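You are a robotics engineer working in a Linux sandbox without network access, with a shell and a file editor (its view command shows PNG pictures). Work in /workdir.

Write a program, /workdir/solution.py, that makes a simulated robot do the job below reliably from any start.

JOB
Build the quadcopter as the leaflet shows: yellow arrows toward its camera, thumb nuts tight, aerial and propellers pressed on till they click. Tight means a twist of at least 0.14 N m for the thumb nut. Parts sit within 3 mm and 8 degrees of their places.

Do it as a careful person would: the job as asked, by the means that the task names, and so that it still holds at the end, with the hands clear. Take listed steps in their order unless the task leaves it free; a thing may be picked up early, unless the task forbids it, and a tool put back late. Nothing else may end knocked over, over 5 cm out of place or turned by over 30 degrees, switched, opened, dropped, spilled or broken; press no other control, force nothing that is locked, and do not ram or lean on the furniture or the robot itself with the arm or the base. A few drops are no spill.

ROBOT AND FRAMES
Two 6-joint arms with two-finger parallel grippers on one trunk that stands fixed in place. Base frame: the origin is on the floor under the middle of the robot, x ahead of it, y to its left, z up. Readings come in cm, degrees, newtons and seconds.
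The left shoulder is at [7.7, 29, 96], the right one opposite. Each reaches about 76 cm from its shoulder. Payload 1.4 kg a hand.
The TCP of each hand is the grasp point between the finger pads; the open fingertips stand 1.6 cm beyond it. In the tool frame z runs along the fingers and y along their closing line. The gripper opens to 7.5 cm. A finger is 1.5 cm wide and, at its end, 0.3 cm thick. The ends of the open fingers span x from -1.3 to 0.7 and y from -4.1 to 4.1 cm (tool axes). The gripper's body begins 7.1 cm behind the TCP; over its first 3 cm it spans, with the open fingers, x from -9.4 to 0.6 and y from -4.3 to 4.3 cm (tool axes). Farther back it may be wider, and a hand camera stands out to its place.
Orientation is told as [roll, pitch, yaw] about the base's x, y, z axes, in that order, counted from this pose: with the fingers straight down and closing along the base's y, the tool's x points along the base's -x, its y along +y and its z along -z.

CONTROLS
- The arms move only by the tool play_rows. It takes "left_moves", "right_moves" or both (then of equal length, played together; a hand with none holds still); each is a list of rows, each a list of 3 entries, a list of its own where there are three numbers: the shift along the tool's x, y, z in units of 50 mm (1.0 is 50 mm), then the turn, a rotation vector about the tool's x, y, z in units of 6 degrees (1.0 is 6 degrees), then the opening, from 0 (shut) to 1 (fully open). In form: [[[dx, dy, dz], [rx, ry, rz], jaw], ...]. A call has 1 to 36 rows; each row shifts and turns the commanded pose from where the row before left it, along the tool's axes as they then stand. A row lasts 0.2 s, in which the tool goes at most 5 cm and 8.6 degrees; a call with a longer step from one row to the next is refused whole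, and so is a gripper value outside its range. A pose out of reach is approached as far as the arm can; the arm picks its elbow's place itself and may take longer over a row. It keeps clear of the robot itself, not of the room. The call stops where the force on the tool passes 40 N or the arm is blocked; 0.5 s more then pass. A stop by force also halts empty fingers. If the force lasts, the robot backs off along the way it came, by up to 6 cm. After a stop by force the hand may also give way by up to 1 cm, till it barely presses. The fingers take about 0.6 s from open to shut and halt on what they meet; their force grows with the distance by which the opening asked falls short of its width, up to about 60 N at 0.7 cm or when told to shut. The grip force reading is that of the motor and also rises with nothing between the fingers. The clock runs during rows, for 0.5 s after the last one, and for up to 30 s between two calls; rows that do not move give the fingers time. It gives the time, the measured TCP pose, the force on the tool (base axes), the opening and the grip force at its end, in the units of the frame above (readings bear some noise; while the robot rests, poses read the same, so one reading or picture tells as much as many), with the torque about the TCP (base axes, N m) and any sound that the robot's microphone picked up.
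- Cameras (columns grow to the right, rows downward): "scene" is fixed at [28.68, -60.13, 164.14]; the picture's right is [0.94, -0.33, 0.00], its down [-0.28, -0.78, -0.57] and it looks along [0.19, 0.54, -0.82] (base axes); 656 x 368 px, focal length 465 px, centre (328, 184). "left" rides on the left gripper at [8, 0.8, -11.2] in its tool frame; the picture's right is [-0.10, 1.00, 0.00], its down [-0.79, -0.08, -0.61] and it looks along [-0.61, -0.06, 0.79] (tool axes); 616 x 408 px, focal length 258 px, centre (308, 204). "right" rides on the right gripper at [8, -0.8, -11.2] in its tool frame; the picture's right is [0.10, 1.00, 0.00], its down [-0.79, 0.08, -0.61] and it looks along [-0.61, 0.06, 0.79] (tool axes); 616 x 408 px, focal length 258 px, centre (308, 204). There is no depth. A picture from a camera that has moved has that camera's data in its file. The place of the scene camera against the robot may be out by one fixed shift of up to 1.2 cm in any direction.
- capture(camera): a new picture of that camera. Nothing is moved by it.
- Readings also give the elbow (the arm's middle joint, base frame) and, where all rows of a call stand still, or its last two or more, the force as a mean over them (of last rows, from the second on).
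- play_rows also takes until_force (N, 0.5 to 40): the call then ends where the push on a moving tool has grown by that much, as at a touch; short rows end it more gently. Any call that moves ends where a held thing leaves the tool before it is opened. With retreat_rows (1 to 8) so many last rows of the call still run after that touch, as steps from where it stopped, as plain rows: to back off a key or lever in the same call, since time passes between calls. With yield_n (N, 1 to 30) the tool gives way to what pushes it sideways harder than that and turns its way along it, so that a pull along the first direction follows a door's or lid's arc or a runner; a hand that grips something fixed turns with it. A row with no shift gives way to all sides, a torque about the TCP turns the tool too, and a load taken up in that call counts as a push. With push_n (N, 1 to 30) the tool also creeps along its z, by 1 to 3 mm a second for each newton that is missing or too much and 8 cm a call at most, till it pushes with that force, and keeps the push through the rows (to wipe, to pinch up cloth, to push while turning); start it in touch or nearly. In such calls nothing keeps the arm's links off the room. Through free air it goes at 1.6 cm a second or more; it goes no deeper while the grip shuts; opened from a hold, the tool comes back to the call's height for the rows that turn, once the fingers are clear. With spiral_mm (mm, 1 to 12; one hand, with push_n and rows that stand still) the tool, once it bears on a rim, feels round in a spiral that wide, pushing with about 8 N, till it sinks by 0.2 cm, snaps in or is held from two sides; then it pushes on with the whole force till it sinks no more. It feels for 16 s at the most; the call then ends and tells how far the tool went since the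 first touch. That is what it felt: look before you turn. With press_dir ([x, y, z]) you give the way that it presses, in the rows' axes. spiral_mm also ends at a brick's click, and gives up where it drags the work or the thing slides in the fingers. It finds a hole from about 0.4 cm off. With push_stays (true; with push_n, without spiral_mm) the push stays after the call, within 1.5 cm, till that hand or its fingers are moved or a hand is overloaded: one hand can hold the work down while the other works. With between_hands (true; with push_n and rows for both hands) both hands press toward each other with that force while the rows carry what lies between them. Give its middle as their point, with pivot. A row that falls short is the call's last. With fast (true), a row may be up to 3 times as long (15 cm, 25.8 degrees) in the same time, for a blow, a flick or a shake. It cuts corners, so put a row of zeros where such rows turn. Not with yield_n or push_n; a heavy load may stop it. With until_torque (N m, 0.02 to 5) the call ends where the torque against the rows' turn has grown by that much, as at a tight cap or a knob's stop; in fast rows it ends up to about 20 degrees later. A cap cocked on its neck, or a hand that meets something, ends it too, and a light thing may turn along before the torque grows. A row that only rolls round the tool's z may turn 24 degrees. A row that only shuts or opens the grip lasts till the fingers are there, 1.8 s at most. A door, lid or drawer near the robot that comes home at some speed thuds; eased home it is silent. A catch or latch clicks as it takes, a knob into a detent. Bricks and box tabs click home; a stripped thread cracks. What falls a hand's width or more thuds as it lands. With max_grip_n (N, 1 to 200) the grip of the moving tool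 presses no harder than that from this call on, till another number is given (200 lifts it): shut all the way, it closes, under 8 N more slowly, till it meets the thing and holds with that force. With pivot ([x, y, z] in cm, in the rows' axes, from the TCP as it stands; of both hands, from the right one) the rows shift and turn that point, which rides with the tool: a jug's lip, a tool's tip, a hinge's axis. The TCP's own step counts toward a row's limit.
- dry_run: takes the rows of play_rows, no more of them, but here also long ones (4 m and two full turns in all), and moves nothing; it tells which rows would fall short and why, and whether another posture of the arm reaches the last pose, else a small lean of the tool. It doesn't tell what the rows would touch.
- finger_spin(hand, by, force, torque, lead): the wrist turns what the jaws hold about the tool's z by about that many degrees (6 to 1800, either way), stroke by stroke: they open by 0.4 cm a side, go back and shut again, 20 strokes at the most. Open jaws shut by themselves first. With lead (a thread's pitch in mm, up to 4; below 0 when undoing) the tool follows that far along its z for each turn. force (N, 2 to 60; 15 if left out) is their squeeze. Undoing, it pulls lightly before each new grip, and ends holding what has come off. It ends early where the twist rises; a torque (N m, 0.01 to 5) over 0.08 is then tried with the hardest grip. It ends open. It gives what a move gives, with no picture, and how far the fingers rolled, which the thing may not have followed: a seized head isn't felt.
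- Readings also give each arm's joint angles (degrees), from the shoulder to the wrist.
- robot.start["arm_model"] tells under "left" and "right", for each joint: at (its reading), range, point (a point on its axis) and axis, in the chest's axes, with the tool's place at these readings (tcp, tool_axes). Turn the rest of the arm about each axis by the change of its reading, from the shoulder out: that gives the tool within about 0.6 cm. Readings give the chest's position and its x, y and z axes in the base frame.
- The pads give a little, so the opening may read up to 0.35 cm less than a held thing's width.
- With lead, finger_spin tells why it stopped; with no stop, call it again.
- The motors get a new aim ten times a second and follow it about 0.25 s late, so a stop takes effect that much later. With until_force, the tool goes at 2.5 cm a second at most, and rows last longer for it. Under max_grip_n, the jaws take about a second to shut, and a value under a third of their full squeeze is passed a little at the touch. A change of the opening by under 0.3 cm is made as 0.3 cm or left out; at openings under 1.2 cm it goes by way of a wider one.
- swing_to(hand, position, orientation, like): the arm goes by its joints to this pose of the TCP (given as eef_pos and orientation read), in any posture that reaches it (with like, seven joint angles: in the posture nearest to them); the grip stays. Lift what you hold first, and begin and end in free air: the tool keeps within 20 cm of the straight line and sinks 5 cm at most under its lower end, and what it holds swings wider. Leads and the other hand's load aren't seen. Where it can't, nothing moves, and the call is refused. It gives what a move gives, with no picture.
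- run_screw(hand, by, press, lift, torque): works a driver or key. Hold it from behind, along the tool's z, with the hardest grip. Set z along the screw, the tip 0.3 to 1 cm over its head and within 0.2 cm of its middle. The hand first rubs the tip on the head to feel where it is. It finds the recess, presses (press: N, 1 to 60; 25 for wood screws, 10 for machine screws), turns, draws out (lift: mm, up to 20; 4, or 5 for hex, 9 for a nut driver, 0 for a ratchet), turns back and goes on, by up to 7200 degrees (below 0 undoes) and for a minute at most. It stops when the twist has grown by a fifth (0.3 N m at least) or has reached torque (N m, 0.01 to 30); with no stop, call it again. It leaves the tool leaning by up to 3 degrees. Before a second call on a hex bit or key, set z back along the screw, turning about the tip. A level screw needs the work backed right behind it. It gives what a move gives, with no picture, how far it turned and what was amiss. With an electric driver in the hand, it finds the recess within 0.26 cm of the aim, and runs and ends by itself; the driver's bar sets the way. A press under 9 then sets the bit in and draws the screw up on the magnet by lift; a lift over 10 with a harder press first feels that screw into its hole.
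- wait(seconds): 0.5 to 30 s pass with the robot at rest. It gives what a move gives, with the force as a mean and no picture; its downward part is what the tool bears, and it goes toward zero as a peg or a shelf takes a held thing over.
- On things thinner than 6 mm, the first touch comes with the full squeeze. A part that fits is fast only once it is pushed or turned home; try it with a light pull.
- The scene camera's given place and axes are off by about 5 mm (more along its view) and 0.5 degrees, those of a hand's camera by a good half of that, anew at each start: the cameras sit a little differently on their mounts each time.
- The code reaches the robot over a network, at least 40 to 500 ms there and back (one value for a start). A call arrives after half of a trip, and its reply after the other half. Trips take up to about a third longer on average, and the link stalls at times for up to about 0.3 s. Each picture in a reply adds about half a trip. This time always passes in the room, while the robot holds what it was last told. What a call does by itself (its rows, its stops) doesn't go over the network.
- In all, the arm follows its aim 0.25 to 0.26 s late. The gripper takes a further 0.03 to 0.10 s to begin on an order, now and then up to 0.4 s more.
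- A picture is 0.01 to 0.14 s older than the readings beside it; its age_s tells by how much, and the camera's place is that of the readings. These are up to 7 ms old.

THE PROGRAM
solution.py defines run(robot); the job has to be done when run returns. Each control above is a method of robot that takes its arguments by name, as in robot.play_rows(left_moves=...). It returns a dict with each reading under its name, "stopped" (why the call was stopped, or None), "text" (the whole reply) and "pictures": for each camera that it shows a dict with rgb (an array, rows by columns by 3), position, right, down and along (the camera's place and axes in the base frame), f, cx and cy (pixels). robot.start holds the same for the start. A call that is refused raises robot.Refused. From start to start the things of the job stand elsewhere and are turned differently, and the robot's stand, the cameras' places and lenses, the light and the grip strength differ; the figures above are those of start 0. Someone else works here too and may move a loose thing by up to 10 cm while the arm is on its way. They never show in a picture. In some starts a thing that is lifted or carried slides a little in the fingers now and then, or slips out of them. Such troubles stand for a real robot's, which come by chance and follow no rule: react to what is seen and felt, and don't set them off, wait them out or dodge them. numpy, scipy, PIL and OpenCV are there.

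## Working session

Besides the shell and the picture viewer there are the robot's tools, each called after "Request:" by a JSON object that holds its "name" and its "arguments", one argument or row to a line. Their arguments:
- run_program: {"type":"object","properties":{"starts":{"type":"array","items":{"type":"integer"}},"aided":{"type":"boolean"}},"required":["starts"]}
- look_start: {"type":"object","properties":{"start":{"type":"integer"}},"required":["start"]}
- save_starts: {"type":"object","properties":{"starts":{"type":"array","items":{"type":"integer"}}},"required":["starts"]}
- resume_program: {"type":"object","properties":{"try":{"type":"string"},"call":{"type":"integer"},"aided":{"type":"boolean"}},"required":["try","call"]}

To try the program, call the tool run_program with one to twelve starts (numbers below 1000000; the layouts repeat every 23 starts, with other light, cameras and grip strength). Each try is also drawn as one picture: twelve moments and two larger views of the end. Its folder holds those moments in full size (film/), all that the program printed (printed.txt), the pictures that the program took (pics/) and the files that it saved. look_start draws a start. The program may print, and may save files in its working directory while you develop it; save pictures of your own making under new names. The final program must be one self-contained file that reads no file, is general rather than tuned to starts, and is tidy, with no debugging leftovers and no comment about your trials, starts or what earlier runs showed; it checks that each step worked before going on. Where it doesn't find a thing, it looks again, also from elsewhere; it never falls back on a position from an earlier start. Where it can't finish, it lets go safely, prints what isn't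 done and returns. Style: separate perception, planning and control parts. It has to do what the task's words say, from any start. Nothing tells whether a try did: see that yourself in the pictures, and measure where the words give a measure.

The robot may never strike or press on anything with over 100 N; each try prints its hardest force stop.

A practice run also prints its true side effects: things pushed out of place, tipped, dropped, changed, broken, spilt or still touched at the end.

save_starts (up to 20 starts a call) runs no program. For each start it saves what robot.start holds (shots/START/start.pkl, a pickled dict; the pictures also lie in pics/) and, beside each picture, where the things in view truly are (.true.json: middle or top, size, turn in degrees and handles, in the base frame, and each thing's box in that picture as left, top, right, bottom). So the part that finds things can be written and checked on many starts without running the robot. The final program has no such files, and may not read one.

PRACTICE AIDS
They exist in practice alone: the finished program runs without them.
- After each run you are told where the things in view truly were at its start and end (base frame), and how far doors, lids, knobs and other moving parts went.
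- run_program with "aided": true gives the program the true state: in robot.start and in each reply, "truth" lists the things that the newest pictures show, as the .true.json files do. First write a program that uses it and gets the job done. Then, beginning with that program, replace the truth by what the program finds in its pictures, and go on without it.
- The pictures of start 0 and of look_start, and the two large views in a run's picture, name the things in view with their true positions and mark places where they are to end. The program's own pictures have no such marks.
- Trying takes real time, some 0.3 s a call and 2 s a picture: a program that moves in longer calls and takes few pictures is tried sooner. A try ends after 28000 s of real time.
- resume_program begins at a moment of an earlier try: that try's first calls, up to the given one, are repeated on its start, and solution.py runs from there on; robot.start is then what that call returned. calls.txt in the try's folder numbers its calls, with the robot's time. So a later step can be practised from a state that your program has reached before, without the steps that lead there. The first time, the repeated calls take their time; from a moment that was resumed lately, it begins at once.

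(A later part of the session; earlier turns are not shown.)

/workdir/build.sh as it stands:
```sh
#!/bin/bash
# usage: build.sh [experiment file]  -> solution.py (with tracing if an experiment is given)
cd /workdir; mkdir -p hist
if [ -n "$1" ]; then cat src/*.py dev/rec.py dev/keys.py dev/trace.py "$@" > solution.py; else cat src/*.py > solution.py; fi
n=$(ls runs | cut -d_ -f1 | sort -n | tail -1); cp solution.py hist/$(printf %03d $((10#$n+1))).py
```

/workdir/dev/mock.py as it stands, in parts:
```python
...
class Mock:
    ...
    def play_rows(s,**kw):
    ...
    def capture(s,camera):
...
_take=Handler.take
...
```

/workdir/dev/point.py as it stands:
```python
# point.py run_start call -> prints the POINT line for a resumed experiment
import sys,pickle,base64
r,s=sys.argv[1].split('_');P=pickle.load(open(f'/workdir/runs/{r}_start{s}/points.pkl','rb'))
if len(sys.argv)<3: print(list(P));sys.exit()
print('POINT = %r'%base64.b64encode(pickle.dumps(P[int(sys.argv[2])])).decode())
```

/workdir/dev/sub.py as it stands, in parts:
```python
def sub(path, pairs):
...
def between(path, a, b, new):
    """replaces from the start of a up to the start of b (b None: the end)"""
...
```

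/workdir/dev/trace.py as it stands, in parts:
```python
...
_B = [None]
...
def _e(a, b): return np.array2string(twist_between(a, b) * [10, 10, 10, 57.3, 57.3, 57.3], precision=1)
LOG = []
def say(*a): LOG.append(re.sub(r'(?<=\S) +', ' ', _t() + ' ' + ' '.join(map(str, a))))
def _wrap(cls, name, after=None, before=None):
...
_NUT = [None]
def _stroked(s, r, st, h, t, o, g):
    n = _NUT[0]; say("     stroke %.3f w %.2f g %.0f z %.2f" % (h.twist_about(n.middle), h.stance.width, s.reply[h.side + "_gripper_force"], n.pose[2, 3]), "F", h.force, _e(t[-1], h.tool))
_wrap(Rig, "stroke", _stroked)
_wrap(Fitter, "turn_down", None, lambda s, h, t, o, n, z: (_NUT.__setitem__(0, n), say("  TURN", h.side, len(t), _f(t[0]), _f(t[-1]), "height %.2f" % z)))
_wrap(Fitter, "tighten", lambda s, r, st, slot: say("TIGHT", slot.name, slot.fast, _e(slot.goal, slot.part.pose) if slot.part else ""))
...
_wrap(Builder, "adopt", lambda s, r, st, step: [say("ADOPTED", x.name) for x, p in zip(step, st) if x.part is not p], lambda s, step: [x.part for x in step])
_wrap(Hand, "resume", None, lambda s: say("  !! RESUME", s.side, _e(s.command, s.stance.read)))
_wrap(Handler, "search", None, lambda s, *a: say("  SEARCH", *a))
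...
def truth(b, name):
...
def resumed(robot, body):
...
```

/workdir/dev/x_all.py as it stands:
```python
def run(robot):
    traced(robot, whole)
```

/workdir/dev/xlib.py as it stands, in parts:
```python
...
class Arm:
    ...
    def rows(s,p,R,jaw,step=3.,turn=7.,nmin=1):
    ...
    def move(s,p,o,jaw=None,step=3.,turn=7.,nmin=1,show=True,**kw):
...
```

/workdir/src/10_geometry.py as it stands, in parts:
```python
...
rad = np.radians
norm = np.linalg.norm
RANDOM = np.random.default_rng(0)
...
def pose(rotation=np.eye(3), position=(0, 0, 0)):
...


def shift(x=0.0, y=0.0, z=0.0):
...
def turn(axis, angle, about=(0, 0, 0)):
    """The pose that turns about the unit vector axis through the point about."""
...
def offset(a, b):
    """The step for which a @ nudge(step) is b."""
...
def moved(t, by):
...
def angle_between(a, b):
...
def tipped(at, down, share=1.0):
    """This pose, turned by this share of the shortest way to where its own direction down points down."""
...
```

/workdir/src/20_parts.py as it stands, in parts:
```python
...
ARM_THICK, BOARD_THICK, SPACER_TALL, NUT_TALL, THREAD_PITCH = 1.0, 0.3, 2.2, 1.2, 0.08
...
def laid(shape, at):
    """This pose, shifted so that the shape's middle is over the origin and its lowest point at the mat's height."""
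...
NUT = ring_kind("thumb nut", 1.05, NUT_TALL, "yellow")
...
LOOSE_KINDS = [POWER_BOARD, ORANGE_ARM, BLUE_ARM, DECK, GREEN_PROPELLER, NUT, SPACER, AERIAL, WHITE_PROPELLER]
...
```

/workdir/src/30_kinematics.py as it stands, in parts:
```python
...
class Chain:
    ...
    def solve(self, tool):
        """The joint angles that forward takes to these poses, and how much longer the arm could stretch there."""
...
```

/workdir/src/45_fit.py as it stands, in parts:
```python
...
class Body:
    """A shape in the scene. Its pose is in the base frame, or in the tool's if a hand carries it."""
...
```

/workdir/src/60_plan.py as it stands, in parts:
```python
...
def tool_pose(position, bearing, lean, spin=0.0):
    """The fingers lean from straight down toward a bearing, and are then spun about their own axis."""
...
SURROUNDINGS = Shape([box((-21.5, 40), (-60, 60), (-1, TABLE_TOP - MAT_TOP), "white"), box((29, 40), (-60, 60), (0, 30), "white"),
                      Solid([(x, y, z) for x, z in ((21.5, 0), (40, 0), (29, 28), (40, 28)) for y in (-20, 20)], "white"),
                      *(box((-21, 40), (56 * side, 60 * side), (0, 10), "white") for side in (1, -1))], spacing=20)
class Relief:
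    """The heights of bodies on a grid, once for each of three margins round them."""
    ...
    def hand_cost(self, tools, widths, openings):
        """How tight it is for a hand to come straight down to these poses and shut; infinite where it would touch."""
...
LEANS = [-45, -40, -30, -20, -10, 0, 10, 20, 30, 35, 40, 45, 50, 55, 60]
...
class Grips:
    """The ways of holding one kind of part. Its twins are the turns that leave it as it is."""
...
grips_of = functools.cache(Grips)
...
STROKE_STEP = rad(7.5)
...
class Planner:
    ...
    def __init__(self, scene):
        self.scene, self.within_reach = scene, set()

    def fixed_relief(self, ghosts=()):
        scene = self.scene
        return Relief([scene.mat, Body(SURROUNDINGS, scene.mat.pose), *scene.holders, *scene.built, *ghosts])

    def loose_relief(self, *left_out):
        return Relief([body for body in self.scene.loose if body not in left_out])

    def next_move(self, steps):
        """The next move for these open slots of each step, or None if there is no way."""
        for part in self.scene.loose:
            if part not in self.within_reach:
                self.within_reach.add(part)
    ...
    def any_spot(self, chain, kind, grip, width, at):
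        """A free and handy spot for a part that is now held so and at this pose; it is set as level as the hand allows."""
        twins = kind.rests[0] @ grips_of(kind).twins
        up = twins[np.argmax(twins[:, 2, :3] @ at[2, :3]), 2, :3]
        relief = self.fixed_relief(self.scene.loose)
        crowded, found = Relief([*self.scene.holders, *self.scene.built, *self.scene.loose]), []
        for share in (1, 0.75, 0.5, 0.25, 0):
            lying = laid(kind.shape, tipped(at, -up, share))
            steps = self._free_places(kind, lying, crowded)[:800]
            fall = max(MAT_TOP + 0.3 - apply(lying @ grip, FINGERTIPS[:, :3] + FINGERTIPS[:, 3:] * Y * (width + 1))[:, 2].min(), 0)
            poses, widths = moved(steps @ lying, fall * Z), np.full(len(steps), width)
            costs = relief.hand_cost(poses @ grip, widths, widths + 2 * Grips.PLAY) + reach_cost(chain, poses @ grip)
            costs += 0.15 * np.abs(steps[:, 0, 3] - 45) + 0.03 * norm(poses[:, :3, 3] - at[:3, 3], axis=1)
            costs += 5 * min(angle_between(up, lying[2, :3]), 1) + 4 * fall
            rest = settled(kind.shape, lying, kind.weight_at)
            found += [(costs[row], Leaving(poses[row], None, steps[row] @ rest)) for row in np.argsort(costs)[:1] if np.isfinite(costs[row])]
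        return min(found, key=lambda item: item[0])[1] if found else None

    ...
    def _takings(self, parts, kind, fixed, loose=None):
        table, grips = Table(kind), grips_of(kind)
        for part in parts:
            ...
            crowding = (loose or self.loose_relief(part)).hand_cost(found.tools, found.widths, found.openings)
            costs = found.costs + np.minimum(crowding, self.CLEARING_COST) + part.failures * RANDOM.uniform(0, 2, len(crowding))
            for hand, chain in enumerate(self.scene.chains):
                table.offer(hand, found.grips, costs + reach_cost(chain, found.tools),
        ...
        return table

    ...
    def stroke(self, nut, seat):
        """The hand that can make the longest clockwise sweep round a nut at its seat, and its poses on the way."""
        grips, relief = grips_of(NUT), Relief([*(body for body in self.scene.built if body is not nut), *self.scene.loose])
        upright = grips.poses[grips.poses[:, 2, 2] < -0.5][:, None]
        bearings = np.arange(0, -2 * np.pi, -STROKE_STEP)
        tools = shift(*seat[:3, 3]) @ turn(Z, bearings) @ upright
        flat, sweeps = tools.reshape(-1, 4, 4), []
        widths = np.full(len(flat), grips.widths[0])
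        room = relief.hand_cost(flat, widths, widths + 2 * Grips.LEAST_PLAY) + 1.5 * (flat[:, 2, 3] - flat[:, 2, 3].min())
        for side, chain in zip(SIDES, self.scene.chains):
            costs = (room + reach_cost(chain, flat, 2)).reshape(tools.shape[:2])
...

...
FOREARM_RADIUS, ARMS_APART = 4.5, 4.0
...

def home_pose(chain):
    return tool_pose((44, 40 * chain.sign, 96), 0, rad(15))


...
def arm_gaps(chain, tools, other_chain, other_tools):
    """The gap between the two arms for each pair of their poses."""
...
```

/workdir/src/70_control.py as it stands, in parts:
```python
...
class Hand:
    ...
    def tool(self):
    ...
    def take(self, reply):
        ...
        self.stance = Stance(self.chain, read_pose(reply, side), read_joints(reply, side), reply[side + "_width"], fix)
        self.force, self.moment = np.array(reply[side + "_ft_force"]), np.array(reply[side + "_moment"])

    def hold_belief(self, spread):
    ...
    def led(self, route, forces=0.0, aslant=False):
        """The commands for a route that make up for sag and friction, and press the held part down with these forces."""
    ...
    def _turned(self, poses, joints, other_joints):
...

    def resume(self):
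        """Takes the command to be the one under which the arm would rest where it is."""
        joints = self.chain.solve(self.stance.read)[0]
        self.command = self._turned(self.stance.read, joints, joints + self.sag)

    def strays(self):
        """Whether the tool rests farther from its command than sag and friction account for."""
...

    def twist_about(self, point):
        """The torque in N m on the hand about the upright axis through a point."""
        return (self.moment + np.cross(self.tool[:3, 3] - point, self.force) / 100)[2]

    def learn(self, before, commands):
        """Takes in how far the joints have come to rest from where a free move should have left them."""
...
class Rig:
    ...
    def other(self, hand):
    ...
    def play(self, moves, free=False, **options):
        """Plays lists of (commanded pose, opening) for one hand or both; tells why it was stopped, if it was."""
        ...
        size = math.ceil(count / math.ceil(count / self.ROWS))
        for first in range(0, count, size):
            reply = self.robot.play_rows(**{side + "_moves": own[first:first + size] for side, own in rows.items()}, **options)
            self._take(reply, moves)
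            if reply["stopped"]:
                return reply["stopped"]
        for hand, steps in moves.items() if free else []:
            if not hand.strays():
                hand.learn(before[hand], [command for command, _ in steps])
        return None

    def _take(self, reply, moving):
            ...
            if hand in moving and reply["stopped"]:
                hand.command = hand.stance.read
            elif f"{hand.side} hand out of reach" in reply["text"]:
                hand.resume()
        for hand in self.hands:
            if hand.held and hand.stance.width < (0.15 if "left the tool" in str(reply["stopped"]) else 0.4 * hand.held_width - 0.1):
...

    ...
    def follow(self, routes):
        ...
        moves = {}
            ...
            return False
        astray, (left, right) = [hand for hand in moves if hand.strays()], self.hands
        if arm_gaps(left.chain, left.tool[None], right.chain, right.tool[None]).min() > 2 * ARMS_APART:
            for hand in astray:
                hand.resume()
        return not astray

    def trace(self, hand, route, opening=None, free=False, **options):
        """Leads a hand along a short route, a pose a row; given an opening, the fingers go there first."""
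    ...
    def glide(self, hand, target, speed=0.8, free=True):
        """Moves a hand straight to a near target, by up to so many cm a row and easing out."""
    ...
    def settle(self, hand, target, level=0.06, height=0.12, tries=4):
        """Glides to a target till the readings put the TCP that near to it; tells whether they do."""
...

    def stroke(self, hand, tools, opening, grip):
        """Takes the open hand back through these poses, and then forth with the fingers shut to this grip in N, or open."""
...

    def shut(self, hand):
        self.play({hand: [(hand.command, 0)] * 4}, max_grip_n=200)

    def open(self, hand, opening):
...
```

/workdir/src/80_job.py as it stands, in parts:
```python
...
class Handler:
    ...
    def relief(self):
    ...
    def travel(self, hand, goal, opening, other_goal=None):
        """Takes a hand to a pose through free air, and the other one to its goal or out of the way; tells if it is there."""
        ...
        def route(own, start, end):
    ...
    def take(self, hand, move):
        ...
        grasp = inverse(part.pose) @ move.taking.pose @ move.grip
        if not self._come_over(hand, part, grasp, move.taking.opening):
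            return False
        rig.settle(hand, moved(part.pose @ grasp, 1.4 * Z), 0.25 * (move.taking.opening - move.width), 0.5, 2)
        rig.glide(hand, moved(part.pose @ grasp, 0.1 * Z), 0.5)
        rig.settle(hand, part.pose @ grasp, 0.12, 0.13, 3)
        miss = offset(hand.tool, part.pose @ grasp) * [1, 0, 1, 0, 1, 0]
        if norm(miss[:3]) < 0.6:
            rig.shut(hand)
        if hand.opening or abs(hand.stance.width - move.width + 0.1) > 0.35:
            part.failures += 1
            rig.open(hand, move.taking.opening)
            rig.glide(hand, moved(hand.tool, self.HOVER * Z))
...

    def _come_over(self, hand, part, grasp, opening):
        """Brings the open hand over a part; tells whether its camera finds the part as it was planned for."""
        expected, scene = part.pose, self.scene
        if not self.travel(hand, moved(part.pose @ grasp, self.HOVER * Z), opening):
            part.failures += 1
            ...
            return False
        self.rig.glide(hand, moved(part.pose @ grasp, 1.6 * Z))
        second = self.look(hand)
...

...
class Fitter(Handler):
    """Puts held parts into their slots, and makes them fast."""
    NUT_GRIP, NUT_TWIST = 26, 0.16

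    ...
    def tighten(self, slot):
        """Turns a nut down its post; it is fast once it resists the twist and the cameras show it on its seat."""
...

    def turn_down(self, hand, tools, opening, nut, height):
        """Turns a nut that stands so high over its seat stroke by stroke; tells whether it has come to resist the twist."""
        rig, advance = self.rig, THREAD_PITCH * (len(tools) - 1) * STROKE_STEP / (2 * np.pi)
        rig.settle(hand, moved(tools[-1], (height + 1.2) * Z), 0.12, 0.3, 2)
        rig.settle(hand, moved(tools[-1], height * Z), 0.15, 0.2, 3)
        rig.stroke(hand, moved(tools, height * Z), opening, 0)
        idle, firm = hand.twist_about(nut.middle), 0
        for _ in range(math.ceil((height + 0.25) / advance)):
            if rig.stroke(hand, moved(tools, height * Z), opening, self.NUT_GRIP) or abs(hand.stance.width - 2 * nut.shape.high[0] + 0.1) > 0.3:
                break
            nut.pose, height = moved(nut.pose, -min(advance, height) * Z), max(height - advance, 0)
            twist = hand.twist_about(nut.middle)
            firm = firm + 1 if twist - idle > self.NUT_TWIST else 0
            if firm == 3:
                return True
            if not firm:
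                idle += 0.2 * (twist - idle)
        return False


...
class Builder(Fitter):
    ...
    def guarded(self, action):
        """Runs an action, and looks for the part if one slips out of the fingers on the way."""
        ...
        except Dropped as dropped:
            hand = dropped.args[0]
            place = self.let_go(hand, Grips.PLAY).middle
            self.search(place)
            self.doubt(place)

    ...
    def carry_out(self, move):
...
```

View /tmp/m.png

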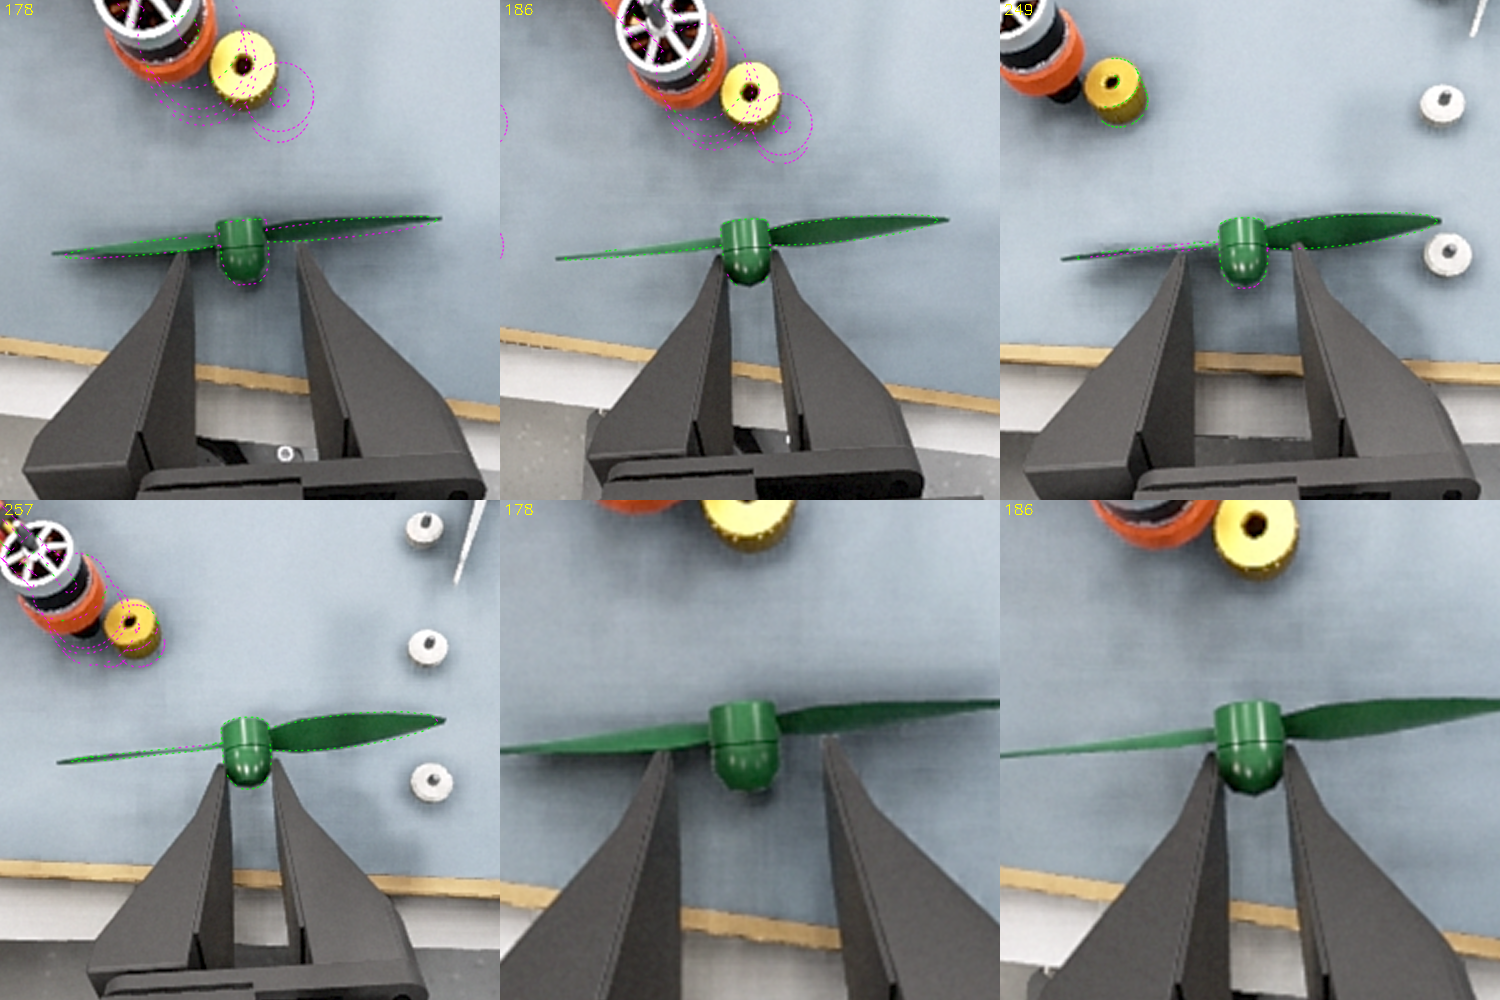

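```bash
cd /workdir; cp -r src /tmp/src_015; cat > /tmp/e.py <<'E'
exec(open('/workdir/dev/sub.py').read())
P,C,J='src/60_plan.py','src/70_control.py','src/80_job.py'
sub(P,[('''        self.scene, self.within_reach = scene, set()

    def fixed_relief(self, ghosts=()):
        scene = self.scene
        return Relief([scene.mat, Body(SURROUNDINGS, scene.mat.pose), *scene.holders, *scene.built, *ghosts])
''','''        self.scene, self.within_reach = scene, set()
        self.setbacks = {kind: np.zeros(len(grips_of(kind).poses)) for kind in LOOSE_KINDS}

    def blame(self, kind, grip):
        """Makes a grip that has missed or lost a part, and those like it, dearer from now on."""
        change = offset(grip, grips_of(kind).poses) / np.r_[[0.8] * 3, rad([20] * 3)]
        self.setbacks[kind] += np.exp(-np.sum(change ** 2, -1))

    def fixed_relief(self, ghosts=(), without=None):
        scene = self.scene
        built = [body for body in scene.built if body is not without]
        return Relief([scene.mat, Body(SURROUNDINGS, scene.mat.pose), *scene.holders, *built, *ghosts])
'''),
('''            costs = found.costs + np.minimum(crowding, self.CLEARING_COST) + part.failures * RANDOM.uniform(0, 2, len(crowding))
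''','''            costs = found.costs + np.minimum(crowding, self.CLEARING_COST) + self.setbacks[kind][found.grips]
            costs += part.failures * RANDOM.uniform(0, 2, len(costs))
'''),
('''            lying = laid(kind.shape, tipped(at, -up, share))
            steps =''','''            lying = laid(kind.shape, tipped(at, -up, share))
            if (lying @ grip)[2, 2] > -0.3:
                continue
            steps ='''),
('''        grips, relief = grips_of(NUT), Relief([*(body for body in self.scene.built if body is not nut), *self.scene.loose])
        upright = grips.poses[grips.poses[:, 2, 2] < -0.5][:, None]
        bearings = np.arange(0, -2 * np.pi, -STROKE_STEP)
        tools = shift(*seat[:3, 3]) @ turn(Z, bearings) @ upright
        flat, sweeps = tools.reshape(-1, 4, 4), []
        widths = np.full(len(flat), grips.widths[0])
        room = relief.hand_cost(flat, widths, widths + 2 * Grips.LEAST_PLAY) + 1.5 * (flat[:, 2, 3] - flat[:, 2, 3].min())
''','''        leans, bearings = rad(LEANS), np.arange(0, -2 * np.pi, -STROKE_STEP)
        tips = np.c_[0.35 * np.sin(leans), 0 * leans, 0.35 + 0.55 * np.abs(np.sin(leans))]
        tools = shift(*seat[:3, 3]) @ turn(Z, bearings) @ (tool_pose(tips, 0, leans) @ shift(z=-1.55))[:, None]
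        flat, sweeps = tools.reshape(-1, 4, 4), []
        widths = np.full(len(flat), 2 * NUT.shape.high[0])
        room = self.fixed_relief(self.scene.loose, nut).hand_cost(flat, widths, widths + 2 * Grips.LEAST_PLAY) + 1 + flat[:, 2, 2]
'''),
])
sub(C,[('''    def resume(self):
        """Takes the command to be the one under which the arm would rest where it is."""
        joints = self.chain.solve(self.stance.read)[0]
        self.command = self._turned(self.stance.read, joints, joints + self.sag)

''',''),
('''    def twist_about(self, point):
        """The torque in N m on the hand about the upright axis through a point."""
        return (self.moment + np.cross(self.tool[:3, 3] - point, self.force) / 100)[2]

''',''),
('''        self.force, self.moment = np.array(reply[side + "_ft_force"]), np.array(reply[side + "_moment"])
''','''        self.twist = reply[side + "_moment"][2]
'''),
('''        for first in range(0, count, size):
            reply = self.robot.play_rows(**{side + "_moves": own[first:first + size] for side, own in rows.items()}, **options)
            self._take(reply, moves)
            if reply["stopped"]:
                return reply["stopped"]
        for hand, steps in moves.items() if free else []:
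            if not hand.strays():
                hand.learn(before[hand], [command for command, _ in steps])
        return None
''','''        told = ""
        for first in range(0, count, size):
            reply = self.robot.play_rows(**{side + "_moves": own[first:first + size] for side, own in rows.items()}, **options)
            self._take(reply, moves)
            if reply["stopped"]:
                return reply["stopped"]
            told += reply["text"]
        for hand, steps in moves.items():
            if f"{hand.side} hand out of reach" in told and "until_force" not in options:
                self.regain(hand)
            elif free and not hand.strays():
                hand.learn(before[hand], [command for command, _ in steps])
        return None

    def regain(self, hand):
        """Ends any doubt about a hand's command by a stop at the least force, which sets it to the measured pose."""
        for way in (Z, -X, Z):
            if self.play({hand: [(moved(hand.command, way), hand.opening)]}, until_force=0.5):
                return
'''),
('''                hand.command = hand.stance.read
            elif f"{hand.side} hand out of reach" in reply["text"]:
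                hand.resume()
''','''                hand.command = hand.stance.read
'''),
('''        astray, (left, right) = [hand for hand in moves if hand.strays()], self.hands
        if arm_gaps(left.chain, left.tool[None], right.chain, right.tool[None]).min() > 2 * ARMS_APART:
            for hand in astray:
                hand.resume()
        return not astray
''','''        astray = [hand for hand in moves if hand.strays()]
        for hand in astray:
            self.regain(hand)
        return not astray
'''),
])
between(C,'    def stroke(self, hand, tools, opening, grip):','    def shut(self, hand):','''    def regrip(self, hand, tools, opening):
        """Opens a hand that is at one of these poses, takes it back through them to the first, and shuts it."""
        nearest = np.argmin(angle_between(tools[:, :3, 1], hand.tool[:3, 1]))
        back = hand.led(tools[nearest::-1])
        self.play({hand: [(command, opening) for command in [hand.command, *back]] + [(back[-1], 0)]})

''')
sub(C,[('self.play({hand: [(hand.command, 0)] * 4}, max_grip_n=200)','self.play({hand: [(hand.command, 0)] * 4})')])
sub(J,[('''        if not self._come_over(hand, part, grasp, move.taking.opening):
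            return False
        rig.settle(hand, moved(part.pose @ grasp, 1.4 * Z), 0.25 * (move.taking.opening - move.width), 0.5, 2)
''','''        if not self._come_over(hand, part, grasp, move.taking.opening):
            return False
        rig.settle(hand, approach(part.pose @ grasp, 1.4), 0.25 * (move.taking.opening - move.width), 0.5, 2)
'''),
('''        if norm(miss[:3]) < 0.6:
            rig.shut(hand)
        if hand.opening or abs(hand.stance.width - move.width + 0.1) > 0.35:
            part.failures += 1
''','''        if norm(miss[:3]) < min(0.3 + 0.1 * part.failures, 0.6):
            rig.shut(hand)
        if hand.opening or abs(hand.stance.width - move.width + 0.1) > 0.35:
            part.failures += 1
            self.planner.blame(part.kind, move.grip)
'''),
('if not self.travel(hand, moved(part.pose @ grasp, self.HOVER * Z), opening):','if not self.travel(hand, approach(part.pose @ grasp, self.HOVER), opening):'),
('self.rig.glide(hand, moved(part.pose @ grasp, 1.6 * Z))','self.rig.glide(hand, approach(part.pose @ grasp, 1.6))'),
('''            hand = dropped.args[0]
''','''            hand = dropped.args[0]
            self.planner.blame(hand.held.kind, hand.grip)
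'''),
('    NUT_GRIP, NUT_TWIST = 26, 0.16','    NUT_TWIST = 0.15'),
])
between(J,'    def turn_down(self','\n\n# ====','''    def turn_down(self, hand, tools, opening, nut, height):
        """Turns a nut that stands so high over its seat stroke by stroke; tells whether it has come to resist the twist."""
        rig, advance = self.rig, THREAD_PITCH * (len(tools) - 1) * STROKE_STEP / (2 * np.pi)
        rig.settle(hand, moved(tools[-1], (height + 1.2) * Z), 0.12, 0.3, 2)
        rig.settle(hand, moved(tools[-1], height * Z), 0.15, 0.2, 3)
        firm = 0
        for _ in range(math.ceil((height + 0.25) / advance)):
            rig.regrip(hand, moved(tools, height * Z), opening)
            if abs(hand.stance.width - 2 * nut.shape.high[0] + 0.15) > 0.3:
                break
            stopped = rig.trace(hand, moved(tools[1:], height * Z), until_torque=self.NUT_TWIST)
            if stopped and "torque" not in stopped:
                break
            firm = firm + 1 if stopped or hand.twist > self.NUT_TWIST else 0
            if firm == 3:
                return True
            nut.pose, height = moved(nut.pose, -min(advance, height) * Z), max(height - advance, 0)
        return False
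''')
sub(P,[('''def home_pose(chain):''','''def approach(tool, height):
    """The pose so high over this one from which the fingers come in aslant, the more so the more they lean."""
    return moved(tool, height * Z - 1.4 * tool[:3, 2] * [1, 1, 0])


def home_pose(chain):''')])
T='dev/trace.py'
s=open(T).read()
a=s.index('def _stroked(');b=s.index('_wrap(Fitter, "turn_down"')
s=s[:a]+'''def _stroked(s, r, st, h, route, *a, **k):
    if "until_torque" in k: say("     stroke %.2f w %.2f z %.2f" % (h.twist, h.stance.width, _NUT[0].pose[2, 3]), st, _e(route[-1], h.tool), (r or "")[:20])
_wrap(Rig, "trace", _stroked, lambda s, h, route, *a, **k: "start %.2f" % h.twist)
_wrap(Hand, "take", lambda s, r, st, reply: setattr(s, "force", np.array(reply[s.side + "_ft_force"])))
'''+s[b:]
s=s.replace('_wrap(Hand, "resume", None, lambda s: say("  !! RESUME", s.side, _e(s.command, s.stance.read)))','_wrap(Rig, "regain", None, lambda s, h: say("  !! REGAIN", h.side, _e(h.command, h.stance.read)))')
open(T,'w').write(s)
E
python3 /tmp/e.py; cat dev/sub.py; grep -n "def offset" -A6 src/10_geometry.py;  grep -n "def moved" -A8 src/10_geometry.py; grep -n "def angle_between" -A4 src/10_geometry.py; cat dev/mock.py | head -80; cat /tmp/m2.py
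```

```text
def sub(path, pairs):
    path='/workdir/'+path;s=open(path).read()
    for a,b in pairs:
        assert s.count(a)==1,(path,a,s.count(a))
        s=s.replace(a,b)
    open(path,'w').write(s)
def between(path, a, b, new):
    """replaces from the start of a up to the start of b (b None: the end)"""
    path='/workdir/'+path;s=open(path).read();assert s.count(a)==1,(a,s.count(a));i=s.index(a);j=s.index(b,i) if b else len(s)
    open(path,'w').write(s[:i]+new+s[j:])
80:def offset(a, b):
81-    """The step for which a @ nudge(step) is b."""
82-    d = inverse(a) @ b
83-    return np.concatenate([d[..., :3, 3], rotvec(d)], -1)
84-
85-
86-def adjoint(t):
92:def moved(t, by):
93-    return pose(position=by) @ t
94-
95-
96-def heading(v):
97-    return np.arctan2(v[..., 1], v[..., 0])
98-
99-
100-def angle_between(a, b):
100:def angle_between(a, b):
101-    return np.arccos(np.clip(np.sum(unit(a) * unit(b), -1), -1, 1))
102-
103-
104-def tipped(at, down, share=1.0):
# a kinematic stand-in: the survey is replayed from the log, later pictures are blank
exec(open('/workdir/dev/env.py').read());exec(open('/workdir/dev/data.py').read())
for f in ('rec','keys','trace'): exec(open(f'/workdir/dev/{f}.py').read())
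class Mock:
    class Refused(Exception): pass
    def __init__(s,n):
        s.start=pickle.load(open(f'/workdir/shots/{n}/start.pkl','rb'));s.ch={k:Chain(s.start,k) for k in SIDES}
        s.T={k:read_pose(s.start,k) for k in SIDES};s.w={k:7.5 for k in SIDES};s.clock=0;s.grip=1;s.n=0;s.worst=[]
    def play_rows(s,**kw):
        d={'stopped':None,'text':'','heard':'snap'};s.n=s.n+1 if kw.get('max_grip_n',200)<100 else 0
        for k in SIDES:
            rows=kw.get(k+'_moves',[])
            for r in rows:
                assert norm(r[0])<=1.0001 and norm(r[1])*6<=8.6 and 0<=r[2]<=1,r
                s.T[k]=s.T[k]@nudge(np.r_[np.array(r[0])*5,np.array(r[1])*rad(6)]);s.w[k]=r[2]*7.5 if r[2] else s.grip
                room=s.ch[k].room(s.T[k])
                if room<-0.5: s.worst.append((k,round(s.clock),round(float(room),1)))
            n=len(rows) if rows else locals().get('n',0)
            j=np.degrees(s.ch[k].joints_for(s.T[k]))
            d.update({k+'_eef_pos':s.T[k][:3,3].tolist(),k+'_orientation':Rotation.from_matrix(s.T[k][:3,:3]@FINGERS_DOWN).as_euler('xyz',degrees=True).tolist(),
                k+'_joint angles':np.insert(j,2,0).tolist(),k+'_width':s.w[k],k+'_ft_force':[0,0,0],k+'_moment':[0,0,0.3*(s.n>15)],k+'_gripper_force':0})
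        s.clock+=0.2*n+0.7;d['clock']=s.clock;return d
    def capture(s,camera):
        s.clock+=.25;p=dict(s.start['pictures'][camera]);p['rgb']=np.full_like(p['rgb'],150);return {'pictures':{camera:p}}
def mocked(n):
    m=Mock(n);b=_B[0]=Builder(Recorder(m));ch,V,sc=load_scene(n);sc.carried=[];sc.mat_colours={}
    for h in b.rig.hands: h.chain.calibration=ch[h.side].calibration;h.stance.refresh()
    sc.chains=[h.chain for h in b.rig.hands]
    sc.built[0].pose=shift(*sc.built[0].pose[:3,3])@turn(Z,heading(sc.built[0].pose[:3,0]))
    b.scene=sc;b.planner=Planner(sc);b.steps=leaflet_steps(sc.built[0])
    return m,b
agreement=lambda *a:0.5
_take=Handler.take
def _mock_take(s,h,mv):
    s.rig.robot._r.grip=mv.width-.1;return _take(s,h,mv)
Builder.take=_mock_take
def _holds(s,at):
    if s.part: s.part.pose=s.goal
    return s.part is not None
Slot.holds=_holds
Hand.learn=lambda *a:None
# runs the built solution.py against the replayed survey + kinematic mock, as a smoke test
import sys,pickle,glob,os
os.environ['OPENBLAS_NUM_THREADS']='1'
os.chdir('/tmp');exec(open('/workdir/solution.py').read());exec(open('/workdir/dev/data.py').read())
src=open('/workdir/dev/mock.py').read();exec(src[src.index('class Mock'):src.index('def mocked')])
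n=int(sys.argv[1]);m=Mock(n)
def _begin(b):
    ch,V,sc=load_scene(n)
    for h in b.rig.hands: h.chain.calibration=ch[h.side].calibration;h.stance.refresh()
    sc.chains=[h.chain for h in b.rig.hands];sc.built[0].pose=shift(*sc.built[0].pose[:3,3])@turn(Z,heading(sc.built[0].pose[:3,0]))
    b.scene=sc;b.planner=Planner(sc);b.steps=leaflet_steps(sc.built[0]);sc.carried=[];sc.mat_colours={};b.go_home();return True
Builder.begin=_begin
exec(src[src.index('agreement=lambda'):])
run(m);print('\n'.join(l for l in LOG if len(sys.argv)>2 or 'MOVE' in l or 'Trace' in l or 'False' in l));print(m.clock,m.worst)
```

```bash
cd /workdir; python3 - <<'E'
s=open('dev/mock.py').read()
s=s.replace("s.n=s.n+1 if kw.get('max_grip_n',200)<100 else 0","s.n=s.n+1 if 'until_torque' in kw else s.n if s.n<20 else 0")
s=s.replace("0.3*(s.n>15)]","0.3*(s.n>16)]").replace("s.n if s.n<20 else 0","s.n if s.n<19 else 0")
open('dev/mock.py','w').write(s)
E
cat > dev/x_nut.py <<'E'
def until(b, slots):
    for _ in range(5):
        b.guarded(b.empty_hands)
        if slots[0].part: return
        b.guarded(lambda: b.carry_out(b.planner.next_move([slots])))
SPY = [0, None, None]
def _spy(s, r, st, h, route, *a, **k):
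    if "until_torque" not in k: return
    SPY[0] += 1
    if SPY[0] < 3 or r or h.twist > 0.12 or SPY[0] > 200:
        s.robot.capture(camera=h.side)
        say("TRUTH", k, [(x["yaw"], x["foot_top_z"][0]) for x in truth(_B[0], "nut") if norm(x["centre"] - _NUT[0].middle) < 3][-1:], s.reply["left_moment"], (r or "")[:150])
_wrap(Rig, "trace", _spy)
_wrap(Rig, "regrip", lambda s, r, st, h, t, o: SPY.__setitem__(1, (h, t, o)))
def harder(b):
    h, t, o = SPY[1]; SPY[0] = 200
    b.rig.glide(h, moved(t[-1], 1.2 * Z)); b.rig.settle(h, moved(t[-1], 1.2 * Z), 0.12, 0.3, 2); b.rig.settle(h, t[-1], 0.15, 0.2, 3)
    for q in (0.1, 0.15, 0.2, 0.2, 0.25, 0.3, 0.3, 0.4, 0.5, 0.7):
        b.rig.regrip(h, t, o); b.rig.trace(h, t[1:], until_torque=q)
    b.rig.trace(h, [h.tool], o); b.rig.glide(h, moved(h.tool, 3 * Z)); b.rig.regain(h); b.rig.regain(b.rig.other(h))
def run(robot):
    def body(b):
        for f in (lambda: until(b, b.steps[4][2:3]), lambda: b.tighten(b.steps[4][2]), lambda: harder(b), lambda: until(b, b.steps[6][2:3]), lambda: until(b, b.steps[6][3:4])):
            try: f()
            except Exception:
                LOG.append(traceback.format_exc())
                if any(h.held for h in b.rig.hands): break
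    resumed(robot, body)
E
./build.sh dev/x_all.py; timeout 500 python3 /tmp/m2.py 1 v > /tmp/o.txt 2>&1; grep -n "TURN\|TIGHT\|Trace\|Error\|END\|undone" /tmp/o.txt | cut -c1-200; tail -3 /tmp/o.txt | cut -c1-300; python3 dev/point.py 012_1 521 > /tmp/pt.py; ./build.sh /tmp/pt.py dev/x_nut.py
```

```text
1:undone: ["front left orange motor arm isn't fitted", "power board isn't fitted", "front left spacer isn't fitted", "front right spacer isn't fitted", "rear right spacer isn't fitted", "rear left spa
374: 825.5 #604 END ["front left orange motor arm isn't fitted", "power board isn't fitted", "front left spacer isn't fitted", "front right spacer isn't fitted", "rear right spacer isn't fitted", "rea
 825.5 #604 travel left True [-0.1 -0.1 -0.1 -0. 0. -0. ] other (44.0,-40.0,96.0) L15 b-0
 825.5 #604 END ["front left orange motor arm isn't fitted", "power board isn't fitted", "front left spacer isn't fitted", "front right spacer isn't fitted", "rear right spacer isn't fitted", "rear left spacer isn't fitted", "controller deck isn't fitted", "front left thumb nut isn't fitted", "front
825.4500000000003 []
```

```bash
cd /workdir; grep -v "glide\|press\|measure\|travel" /tmp/o.txt | cut -c1-200 | sed -n 2,60p
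```

```text
   2.9 #1 BEGUN []
   2.9 #1 MOVE spacer left (46.3,5.5,77.3) L5 b22 -> (41.4,3.9,77.3) L5 b-83 spot cost 4.3
   6.2 #3 refit spacer 0.50 [0. 0. 0. 0. 0. 0.]
  15.4 #12 refit spacer 0.50 [0. 0. 0. 0. 0. 0.]
  15.4 #12 taken False w 2.97/1.27 
  15.4 #12 MOVE spacer left (46.7,6.2,77.1) L30 b-98 -> (49.3,8.6,77.1) L30 b37 spot cost 4.5
  20.3 #14 refit spacer 0.50 [0. 0. 0. 0. 0. 0.]
  30.0 #23 taken True w 1.17/1.27 [2.6 0. 3. 0. 0.3 0. ]
  30.0 #23 ADAPTED [2.6 0. 3. 0. 0.3 0. ] spot (45.1,8.9,77.4) L30 b-98
  37.4 #30 refit spacer 0.50 [0. 0. 0. 0. 0. 0.]
  37.4 #30 MOVE spacer left (44.4,8.4,77.1) L30 b-8 -> (48.9,11.3,77.1) L30 b38 spot cost 4.5
  41.9 #32 refit spacer 0.50 [0. 0. 0. 0. 0. 0.]
  51.7 #41 taken True w 1.17/1.27 [2.2 0. 1.9 0. 0.4 0. ]
  60.1 #48 refit spacer 0.50 [0. 0. 0. 0. 0. 0.]
  60.1 #48 MOVE orange motor arm left (60.1,9.8,77.0) L41 b34 -> (48.6,3.0,77.6) L50 b-45 front right orange motor arm cost 2.6
  62.9 #50 refit orange motor arm 0.50 [0. 0. 0. 0. 0. 0.]
  72.3 #59 refit orange motor arm 0.50 [0. 0. 0. 0. 0. 0.]
  72.3 #59 taken False w 3.26/1.56 
  72.3 #59 MOVE orange motor arm left (60.1,10.0,77.1) L31 b22 -> (48.7,3.0,77.7) L40 b-45 front right orange motor arm cost 4.3
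  74.4 #61 refit orange motor arm 0.50 [0. 0. 0. 0. 0. 0.]
  83.6 #69 LOST orange motor arm [60.7 10.22 77.17]
  83.6 #69 SEARCH [60.7 10.22 77.17]
 100.3 #78 SEARCHED [60.7 10.22 76. ] gone [] found [] missing [('orange motor arm', 1)]
 145.3 #114 SEARCHED gone [] found [] missing [('orange motor arm', 1)]
 171.5 #126 SEARCHED [53.24 -3.1 78.18] gone [] found [] missing [('orange motor arm', 1)]
 171.5 #126 taken False w 7.50/1.56 
 171.5 #126 MOVE power board right (67.1,-11.1,77.4) L45 b34 -> (54.8,10.8,77.3) L45 b9 spot cost 15.1
 176.5 #128 refit power board 0.50 [0. 0. 0. 0. 0. 0.]
 185.9 #137 refit power board 0.50 [0. 0. 0. 0. 0. 0.]
 185.9 #137 taken False w 4.36/3.36 
 185.9 #137 MOVE power board right (66.2,-11.7,77.4) L45 b34 -> (54.0,9.0,77.3) L45 b15 spot cost 15.7
 187.7 #139 refit power board 0.50 [0. 0. 0. 0. 0. 0.]
 197.0 #147 LOST power board [ 68.12 -10.48 75.97]
 197.0 #147 SEARCH [ 68.12 -10.48 75.97]
 211.5 #156 SEARCHED [ 68.12 -10.48 76. ] gone [] found [] missing [('power board', 1), ('orange motor arm', 1)]
 258.9 #192 SEARCHED gone [] found [] missing [('power board', 1), ('orange motor arm', 1)]
 280.9 #204 SEARCHED [53.24 -3.1 78.18] gone [] found [] missing [('power board', 1), ('orange motor arm', 1)]
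 280.9 #204 taken False w 7.50/3.36 
 280.9 #204 MOVE blue motor arm left (54.3,33.1,77.3) L51 b-90 -> (59.9,-8.2,77.3) L50 b-45 rear left blue motor arm cost 3.1
 286.8 #206 refit blue motor arm 0.50 [0. 0. 0. 0. 0. 0.]
 296.2 #215 refit blue motor arm 0.50 [0. 0. 0. 0. 0. 0.]
 296.2 #215 taken False w 3.26/1.56 
 296.2 #215 MOVE blue motor arm left (54.3,34.3,77.3) L46 b-90 -> (59.0,-7.3,77.4) L45 b-45 rear left blue motor arm cost 3.4
 298.1 #217 refit blue motor arm 0.50 [0. 0. 0. 0. 0. 0.]
 307.9 #226 taken True w 1.46/1.56 [-2.7 0. -1.9 0. -0. 0. ]
 320.8 #236 engaged True
 323.3 #239 lowered True [-11.1 7. -20.5 1.9 2.7 0. ]
 327.3 #244 IN PLACE rear left blue motor arm [0. 0. 0. 0. 0. 0.] 0.50
 327.3 #244 FITTED rear left blue motor arm False
 327.3 #244 MOVE blue motor arm left (40.6,32.6,77.9) L-20 b83 -> (45.6,6.6,77.4) L-28 b-143 spot cost 8.2
 334.3 #246 refit blue motor arm 0.50 [0. 0. 0. 0. 0. 0.]
 343.9 #255 taken True w 1.46/1.56 [ 0.7 -0. 3.1 -0. 0.4 0. ]
 359.4 #263 refit blue motor arm 0.50 [0. 0. 0. 0. 0. 0.]
 359.4 #263 MOVE blue motor arm right (42.9,4.5,77.0) L48 b37 -> (59.7,1.9,78.0) L40 b45 rear right blue motor arm cost 3.6
 365.7 #265 refit blue motor arm 0.50 [0. 0. 0. 0. 0. 0.]
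 375.1 #274 refit blue motor arm 0.50 [0. 0. 0. 0. 0. 0.]
 375.1 #274 taken False w 3.26/1.56 
 375.1 #274 MOVE blue motor arm right (42.0,3.8,76.8) L48 b37 -> (58.9,1.0,78.0) L40 b45 rear right blue motor arm cost 4.4
 377.1 #276 refit blue motor arm 0.50 [0. 0. 0. 0. 0. 0.]
```

```bash
cd /workdir; echo "Hand.FRICTION=Hand.FRICTION*1e-3" >> dev/mock.py; ./build.sh dev/x_all.py; timeout 500 python3 /tmp/m2.py 1 v > /tmp/o.txt 2>&1; grep -n "TURN\|TIGHT\|Trace\|Error\|END\|undone" /tmp/o.txt | cut -c1-200; tail -1 /tmp/o.txt | cut -c1-300; ./build.sh /tmp/pt.py dev/x_nut.py
```

```text
2599:3584.9 #2565 TURN right 7 (57.6,-0.8,82.5) L40 b75 (57.1,-0.5,82.5) L40 b30 height 0.00
2623:3674.4 #2609 TIGHT rear right thumb nut True [0. 0. 0. 0. 0. 0.]
3020:Traceback (most recent call last):
4201.5999999999185 []
```

```bash
cd /workdir; grep "MOVE\|SET A\|LOST\|TURN\|TIGHT" /tmp/o.txt | cut -c1-150 | awk 'NR>14 && NR<45'; grep -v "glide" /tmp/o.txt | sed -n 100,135p | cut -c1-150
```

```text
 395.2 #315 MOVE controller deck right (72.3,-36.7,78.8) L46 b-13 -> (40.2,9.2,78.4) L55 b82 spot cost 13.9
 420.0 #331 MOVE controller deck left (41.6,12.1,77.2) L35 b-128 -> (54.0,-3.1,82.5) L35 b0 controller deck cost 2.6
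 460.4 #361 MOVE thumb nut right (39.1,-2.2,77.1) L39 b-44 -> (57.3,-1.0,82.6) L40 b60 rear right thumb nut cost 2.3
 654.6 #501 SET ASIDE
 672.4 #515 MOVE thumb nut right (44.3,0.8,77.0) L45 b54 -> (57.5,-7.1,82.5) L45 b75 rear left thumb nut cost 2.6
 869.5 #657 SET ASIDE
 896.4 #672 MOVE thumb nut left (44.4,-7.7,77.0) L45 b-56 -> (57.5,1.0,82.5) L45 b-75 rear right thumb nut cost 2.7
1094.2 #812 SET ASIDE
1115.6 #826 MOVE thumb nut left (43.9,-7.3,77.0) L45 b-30 -> (57.2,-5.1,82.5) L45 b-60 rear left thumb nut cost 2.8
1307.5 #966 SET ASIDE
1324.3 #980 MOVE thumb nut right (44.7,-6.7,77.0) L40 b-37 -> (57.1,-6.8,82.6) L40 b45 rear left thumb nut cost 3.3
1522.5 #1120 SET ASIDE
1545.5 #1134 MOVE thumb nut right (45.0,-7.5,77.1) L35 b-58 -> (57.0,-0.5,82.7) L35 b30 rear right thumb nut cost 3.3
1743.4 #1274 SET ASIDE
1763.8 #1288 MOVE thumb nut left (44.8,-6.3,77.0) L40 b-50 -> (57.1,-5.4,82.6) L40 b-45 rear left thumb nut cost 3.8
1957.8 #1428 SET ASIDE
1978.6 #1442 MOVE thumb nut left (43.4,-2.5,76.8) L55 b-8 -> (56.9,0.8,82.3) L55 b-45 rear right thumb nut cost 3.8
2172.3 #1582 SET ASIDE
2192.9 #1596 MOVE thumb nut right (43.7,-6.8,77.0) L-35 b149 -> (57.8,-6.8,82.6) L-35 b-90 rear left thumb nut cost 3.9
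2399.3 #1743 SET ASIDE
2426.0 #1758 MOVE thumb nut right (41.3,-21.9,76.7) L59 b29 -> (57.8,-7.4,82.2) L60 b90 rear left thumb nut cost 4.1
2628.2 #1904 SET ASIDE
2648.6 #1918 MOVE thumb nut right (43.9,-22.3,77.0) L40 b-1 -> (57.3,-1.0,82.6) L40 b60 rear right thumb nut cost 4.1
2842.5 #2058 SET ASIDE
2864.3 #2072 MOVE thumb nut left (43.8,-1.3,76.9) L-40 b-156 -> (57.8,0.7,82.5) L-40 b90 rear right thumb nut cost 4.2
3076.0 #2213 SET ASIDE
3106.9 #2228 MOVE thumb nut left (42.3,-6.6,76.6) L60 b-18 -> (57.8,1.3,82.2) L60 b-90 rear right thumb nut cost 4.4
3306.0 #2368 SET ASIDE
3330.0 #2382 MOVE thumb nut right (45.0,-15.7,77.0) L35 b81 -> (57.4,-6.8,82.5) L35 b60 rear left thumb nut cost 4.6
3523.0 #2522 SET ASIDE
 214.8 #167 IN PLACE rear left blue motor arm [0. 0. 0. 0. 0. 0.] 0.50
 214.8 #167 INSPECTED 0 True
 214.8 #167 MOVE power board left (51.9,10.9,77.1) L10 b-40 -> (50.4,24.2,77.1) L10 b96 spot cost 6.8
 219.4 #168 travel left True [-0.2 0. -0. 0. 0. -0. ] other (44.0,-40.0,96.0) L15 b-0
 219.4 #169 refit power board 0.50 [0. 0. 0. 0. 0. 0.]
 225.9 #175 taken True w 3.12/3.22 [-0. 0. 1. 0. -0. 0.]
 231.3 #176 travel left True [-0.2 -0.1 -0. -0. 0. -0. ] other (44.0,-40.0,96.0) L15 b-0
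 237.8 #183 refit power board 0.50 [0. 0. 0. 0. 0. 0.]
 237.8 #183 MOVE power board left (50.3,25.4,77.2) L35 b-84 -> (53.9,-3.1,80.0) L35 b0 power board cost 2.8
 245.2 #184 travel left True [-0.2 -0.1 -0. -0. 0. -0. ] other (44.0,-40.0,96.0) L15 b-0
 245.2 #185 refit power board 0.50 [0. 0. 0. 0. 0. 0.]
 251.7 #191 taken True w 3.12/3.22 [ 0.6 -0. 0.8 -0. 0. 0. ]
 256.8 #192 travel left True [-0.2 0.1 -0.1 0. 0. -0. ] other (42.3,-17.2,86.5) L36 b113
 258.1 #195 measure [0.5] [ 0. 0. -0. 0. 0. -0.] fix [0. 0. 0. 0. 0. 0.] [0. 0. 0. 0. 0. 0.]
 259.9 #198 measure [0.5] [ 0. -0. -0. -0. 0. 0.] fix [0. 0. 0. 0. 0. 0.] [0. 0. 0. 0. 0. 0.]
 262.1 #199 press 5 3 part [-12.8 7.6 -19.4 1.9 3.3 -0.3] F [0 0 0] 
 262.1 #199 engaged True
 264.4 #200 press 8 2 part [ -9.1 5.5 -13. 1.2 2.2 -0.2] F [0 0 0] 
 264.4 #202 measure [0.5] [ 0. -0. -0. 0. 0. -0.] fix [0. 0. 0. 0. 0. 0.] [0. 0. 0. 0. 0. 0.]
 264.4 #202 lowered True [ -9.1 5.5 -13. 1.2 2.2 -0.2]
 268.4 #207 measure [0.5] [ 0. 0. 0. -0. -0. -0.] fix [0. 0. 0. 0. 0. 0.] [0. 0. 0. 0. 0. 0.]
 268.4 #207 IN PLACE power board [0. 0. 0. 0. 0. 0.] 0.50
 268.4 #207 FITTED power board False
 273.8 #208 travel left True [-0.1 -0.1 -0.1 -0. 0. -0. ] other (46.3,2.7,87.5) L37 b37
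 279.0 #211 travel left True [-0.2 -0. -0.1 0. 0. -0. ] other (60.9,-5.6,91.0) L41 b101
 279.0 #213 measure [0.5] [0. 0. 0. 0. 0. 0.] fix [0. 0. 0. 0. 0. 0.] [0. 0. 0. 0. 0. 0.]
 279.0 #213 IN PLACE power board [0. 0. 0. 0. 0. 0.] 0.50
 279.0 #213 INSPECTED 1 True
 279.0 #213 MOVE spacer right (41.0,3.2,77.1) L30 b37 -> (57.2,-6.4,80.1) L30 b30 rear left spacer cost 1.2
 284.2 #214 travel right True [-0.1 -0. -0. 0. 0. -0. ] other (44.0,40.0,96.0) L15 b-0
 284.2 #215 refit spacer 0.50 [0. 0. 0. 0. 0. 0.]
 290.7 #221 taken True w 1.17/1.27 [ 0.4 0. 0.9 0. -0. 0. ]
 294.0 #222 travel right True [-0.1 -0. -0. 0. 0. -0. ] other (49.8,9.6,82.7) L19 b24
 295.3 #225 measure [0.5] [0. 0. 0. 0. 0. 0.] fix [0. 0. 0. 0. 0. 0.] [0. 0. 0. 0. 0. 0.]
 297.1 #228 measure [0.5] [0. 0. 0. 0. 0. 0.] fix [0. 0. 0. 0. 0. 0.] [0. 0. 0. 0. 0. 0.]
 299.3 #229 press 5 3 part [-12.8 -6.4 -17.9 -1.5 3.2 -0.1] F [0 0 0] 
```

Request:
{"name": "resume_program", "arguments": {
  "try": "012_start1",
  "call": 521,
  "aided": true
}}

```text
start 1: the program ran to its end; ended at 1602 s after 337 calls; force stops 0; side effects: none; picture: runs/016_start1/film.png
truly, at the start (base frame, cm): motor arm middle [52.6, 21.0, 77.0], turned -3.0 degrees; motor arm middle [61.4, 10.3, 77.0], turned -147.0 degrees; motor arm middle [41.7, 35.0, 77.7], turned -97.0 degrees; motor arm middle [55.0, 32.3, 77.7], turned -90.0 degrees; power board middle [68.8, -10.4, 75.8], turned 34.0 degrees; spacer middle [47.4, 5.7, 76.1], turned -92.0 degrees; spacer middle [39.6, 23.7, 76.1], turned 89.0 degrees; spacer middle [46.1, -8.8, 76.1], turned 40.0 degrees; spacer middle [42.1, 8.9, 76.1], turned -160.0 degrees; controller deck middle [74.7, -37.7, 76.4], turned 48.0 degrees; thumb nut middle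 [40.6, -2.8, 75.6], turned -81.0 degrees; thumb nut middle [45.8, -14.7, 75.6], turned -83.0 degrees; thumb nut middle [45.4, -2.6, 75.6], turned 160.0 degrees; thumb nut middle [43.2, -21.1, 75.6], turned 19.0 degrees; satellite aerial middle [71.7, 33.2, 76.2], turned 9.0 degrees; propeller middle [39.5, -39.0, 76.6], turned -90.0 degrees
truly, at the end (base frame, cm): motor arm middle [49.7, -8.5, 77.7], turned -138.0 degrees; motor arm middle [50.1, 2.7, 77.7], turned 133.0 degrees; motor arm middle [61.0, 2.7, 77.7], turned 47.0 degrees; motor arm middle [61.0, -8.7, 77.7], turned -46.0 degrees; power board middle [55.5, -3.0, 78.5], turned -90.0 degrees; spacer middle [58.5, 0.0, 79.1], turned 65.0 degrees; spacer middle [52.5, -6.0, 79.1], turned 135.0 degrees; controller deck middle [55.5, -3.1, 81.6], turned -90.0 degrees; thumb nut middle [40.6, -2.8, 75.6], turned -81.0 degrees; thumb nut middle [45.4, -2.6, 75.6], turned 160.0 degrees; thumb nut middle [58.6, 0.0, 81.1], turned -48.0 degrees; satellite aerial middle [71.8, 33.3, 76.2], turned 10.0 degrees; propeller middle [64.5, -12.4, 80.7], turned -18.0 degrees; propeller middle [48.9, 23.0, 75.8], turned 31.0 degrees; propeller middle [53.4, -29.7, 75.8], turned -16.0 degrees; propeller middle [60.2, -42.3, 75.8], turned 64.0 degrees
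```

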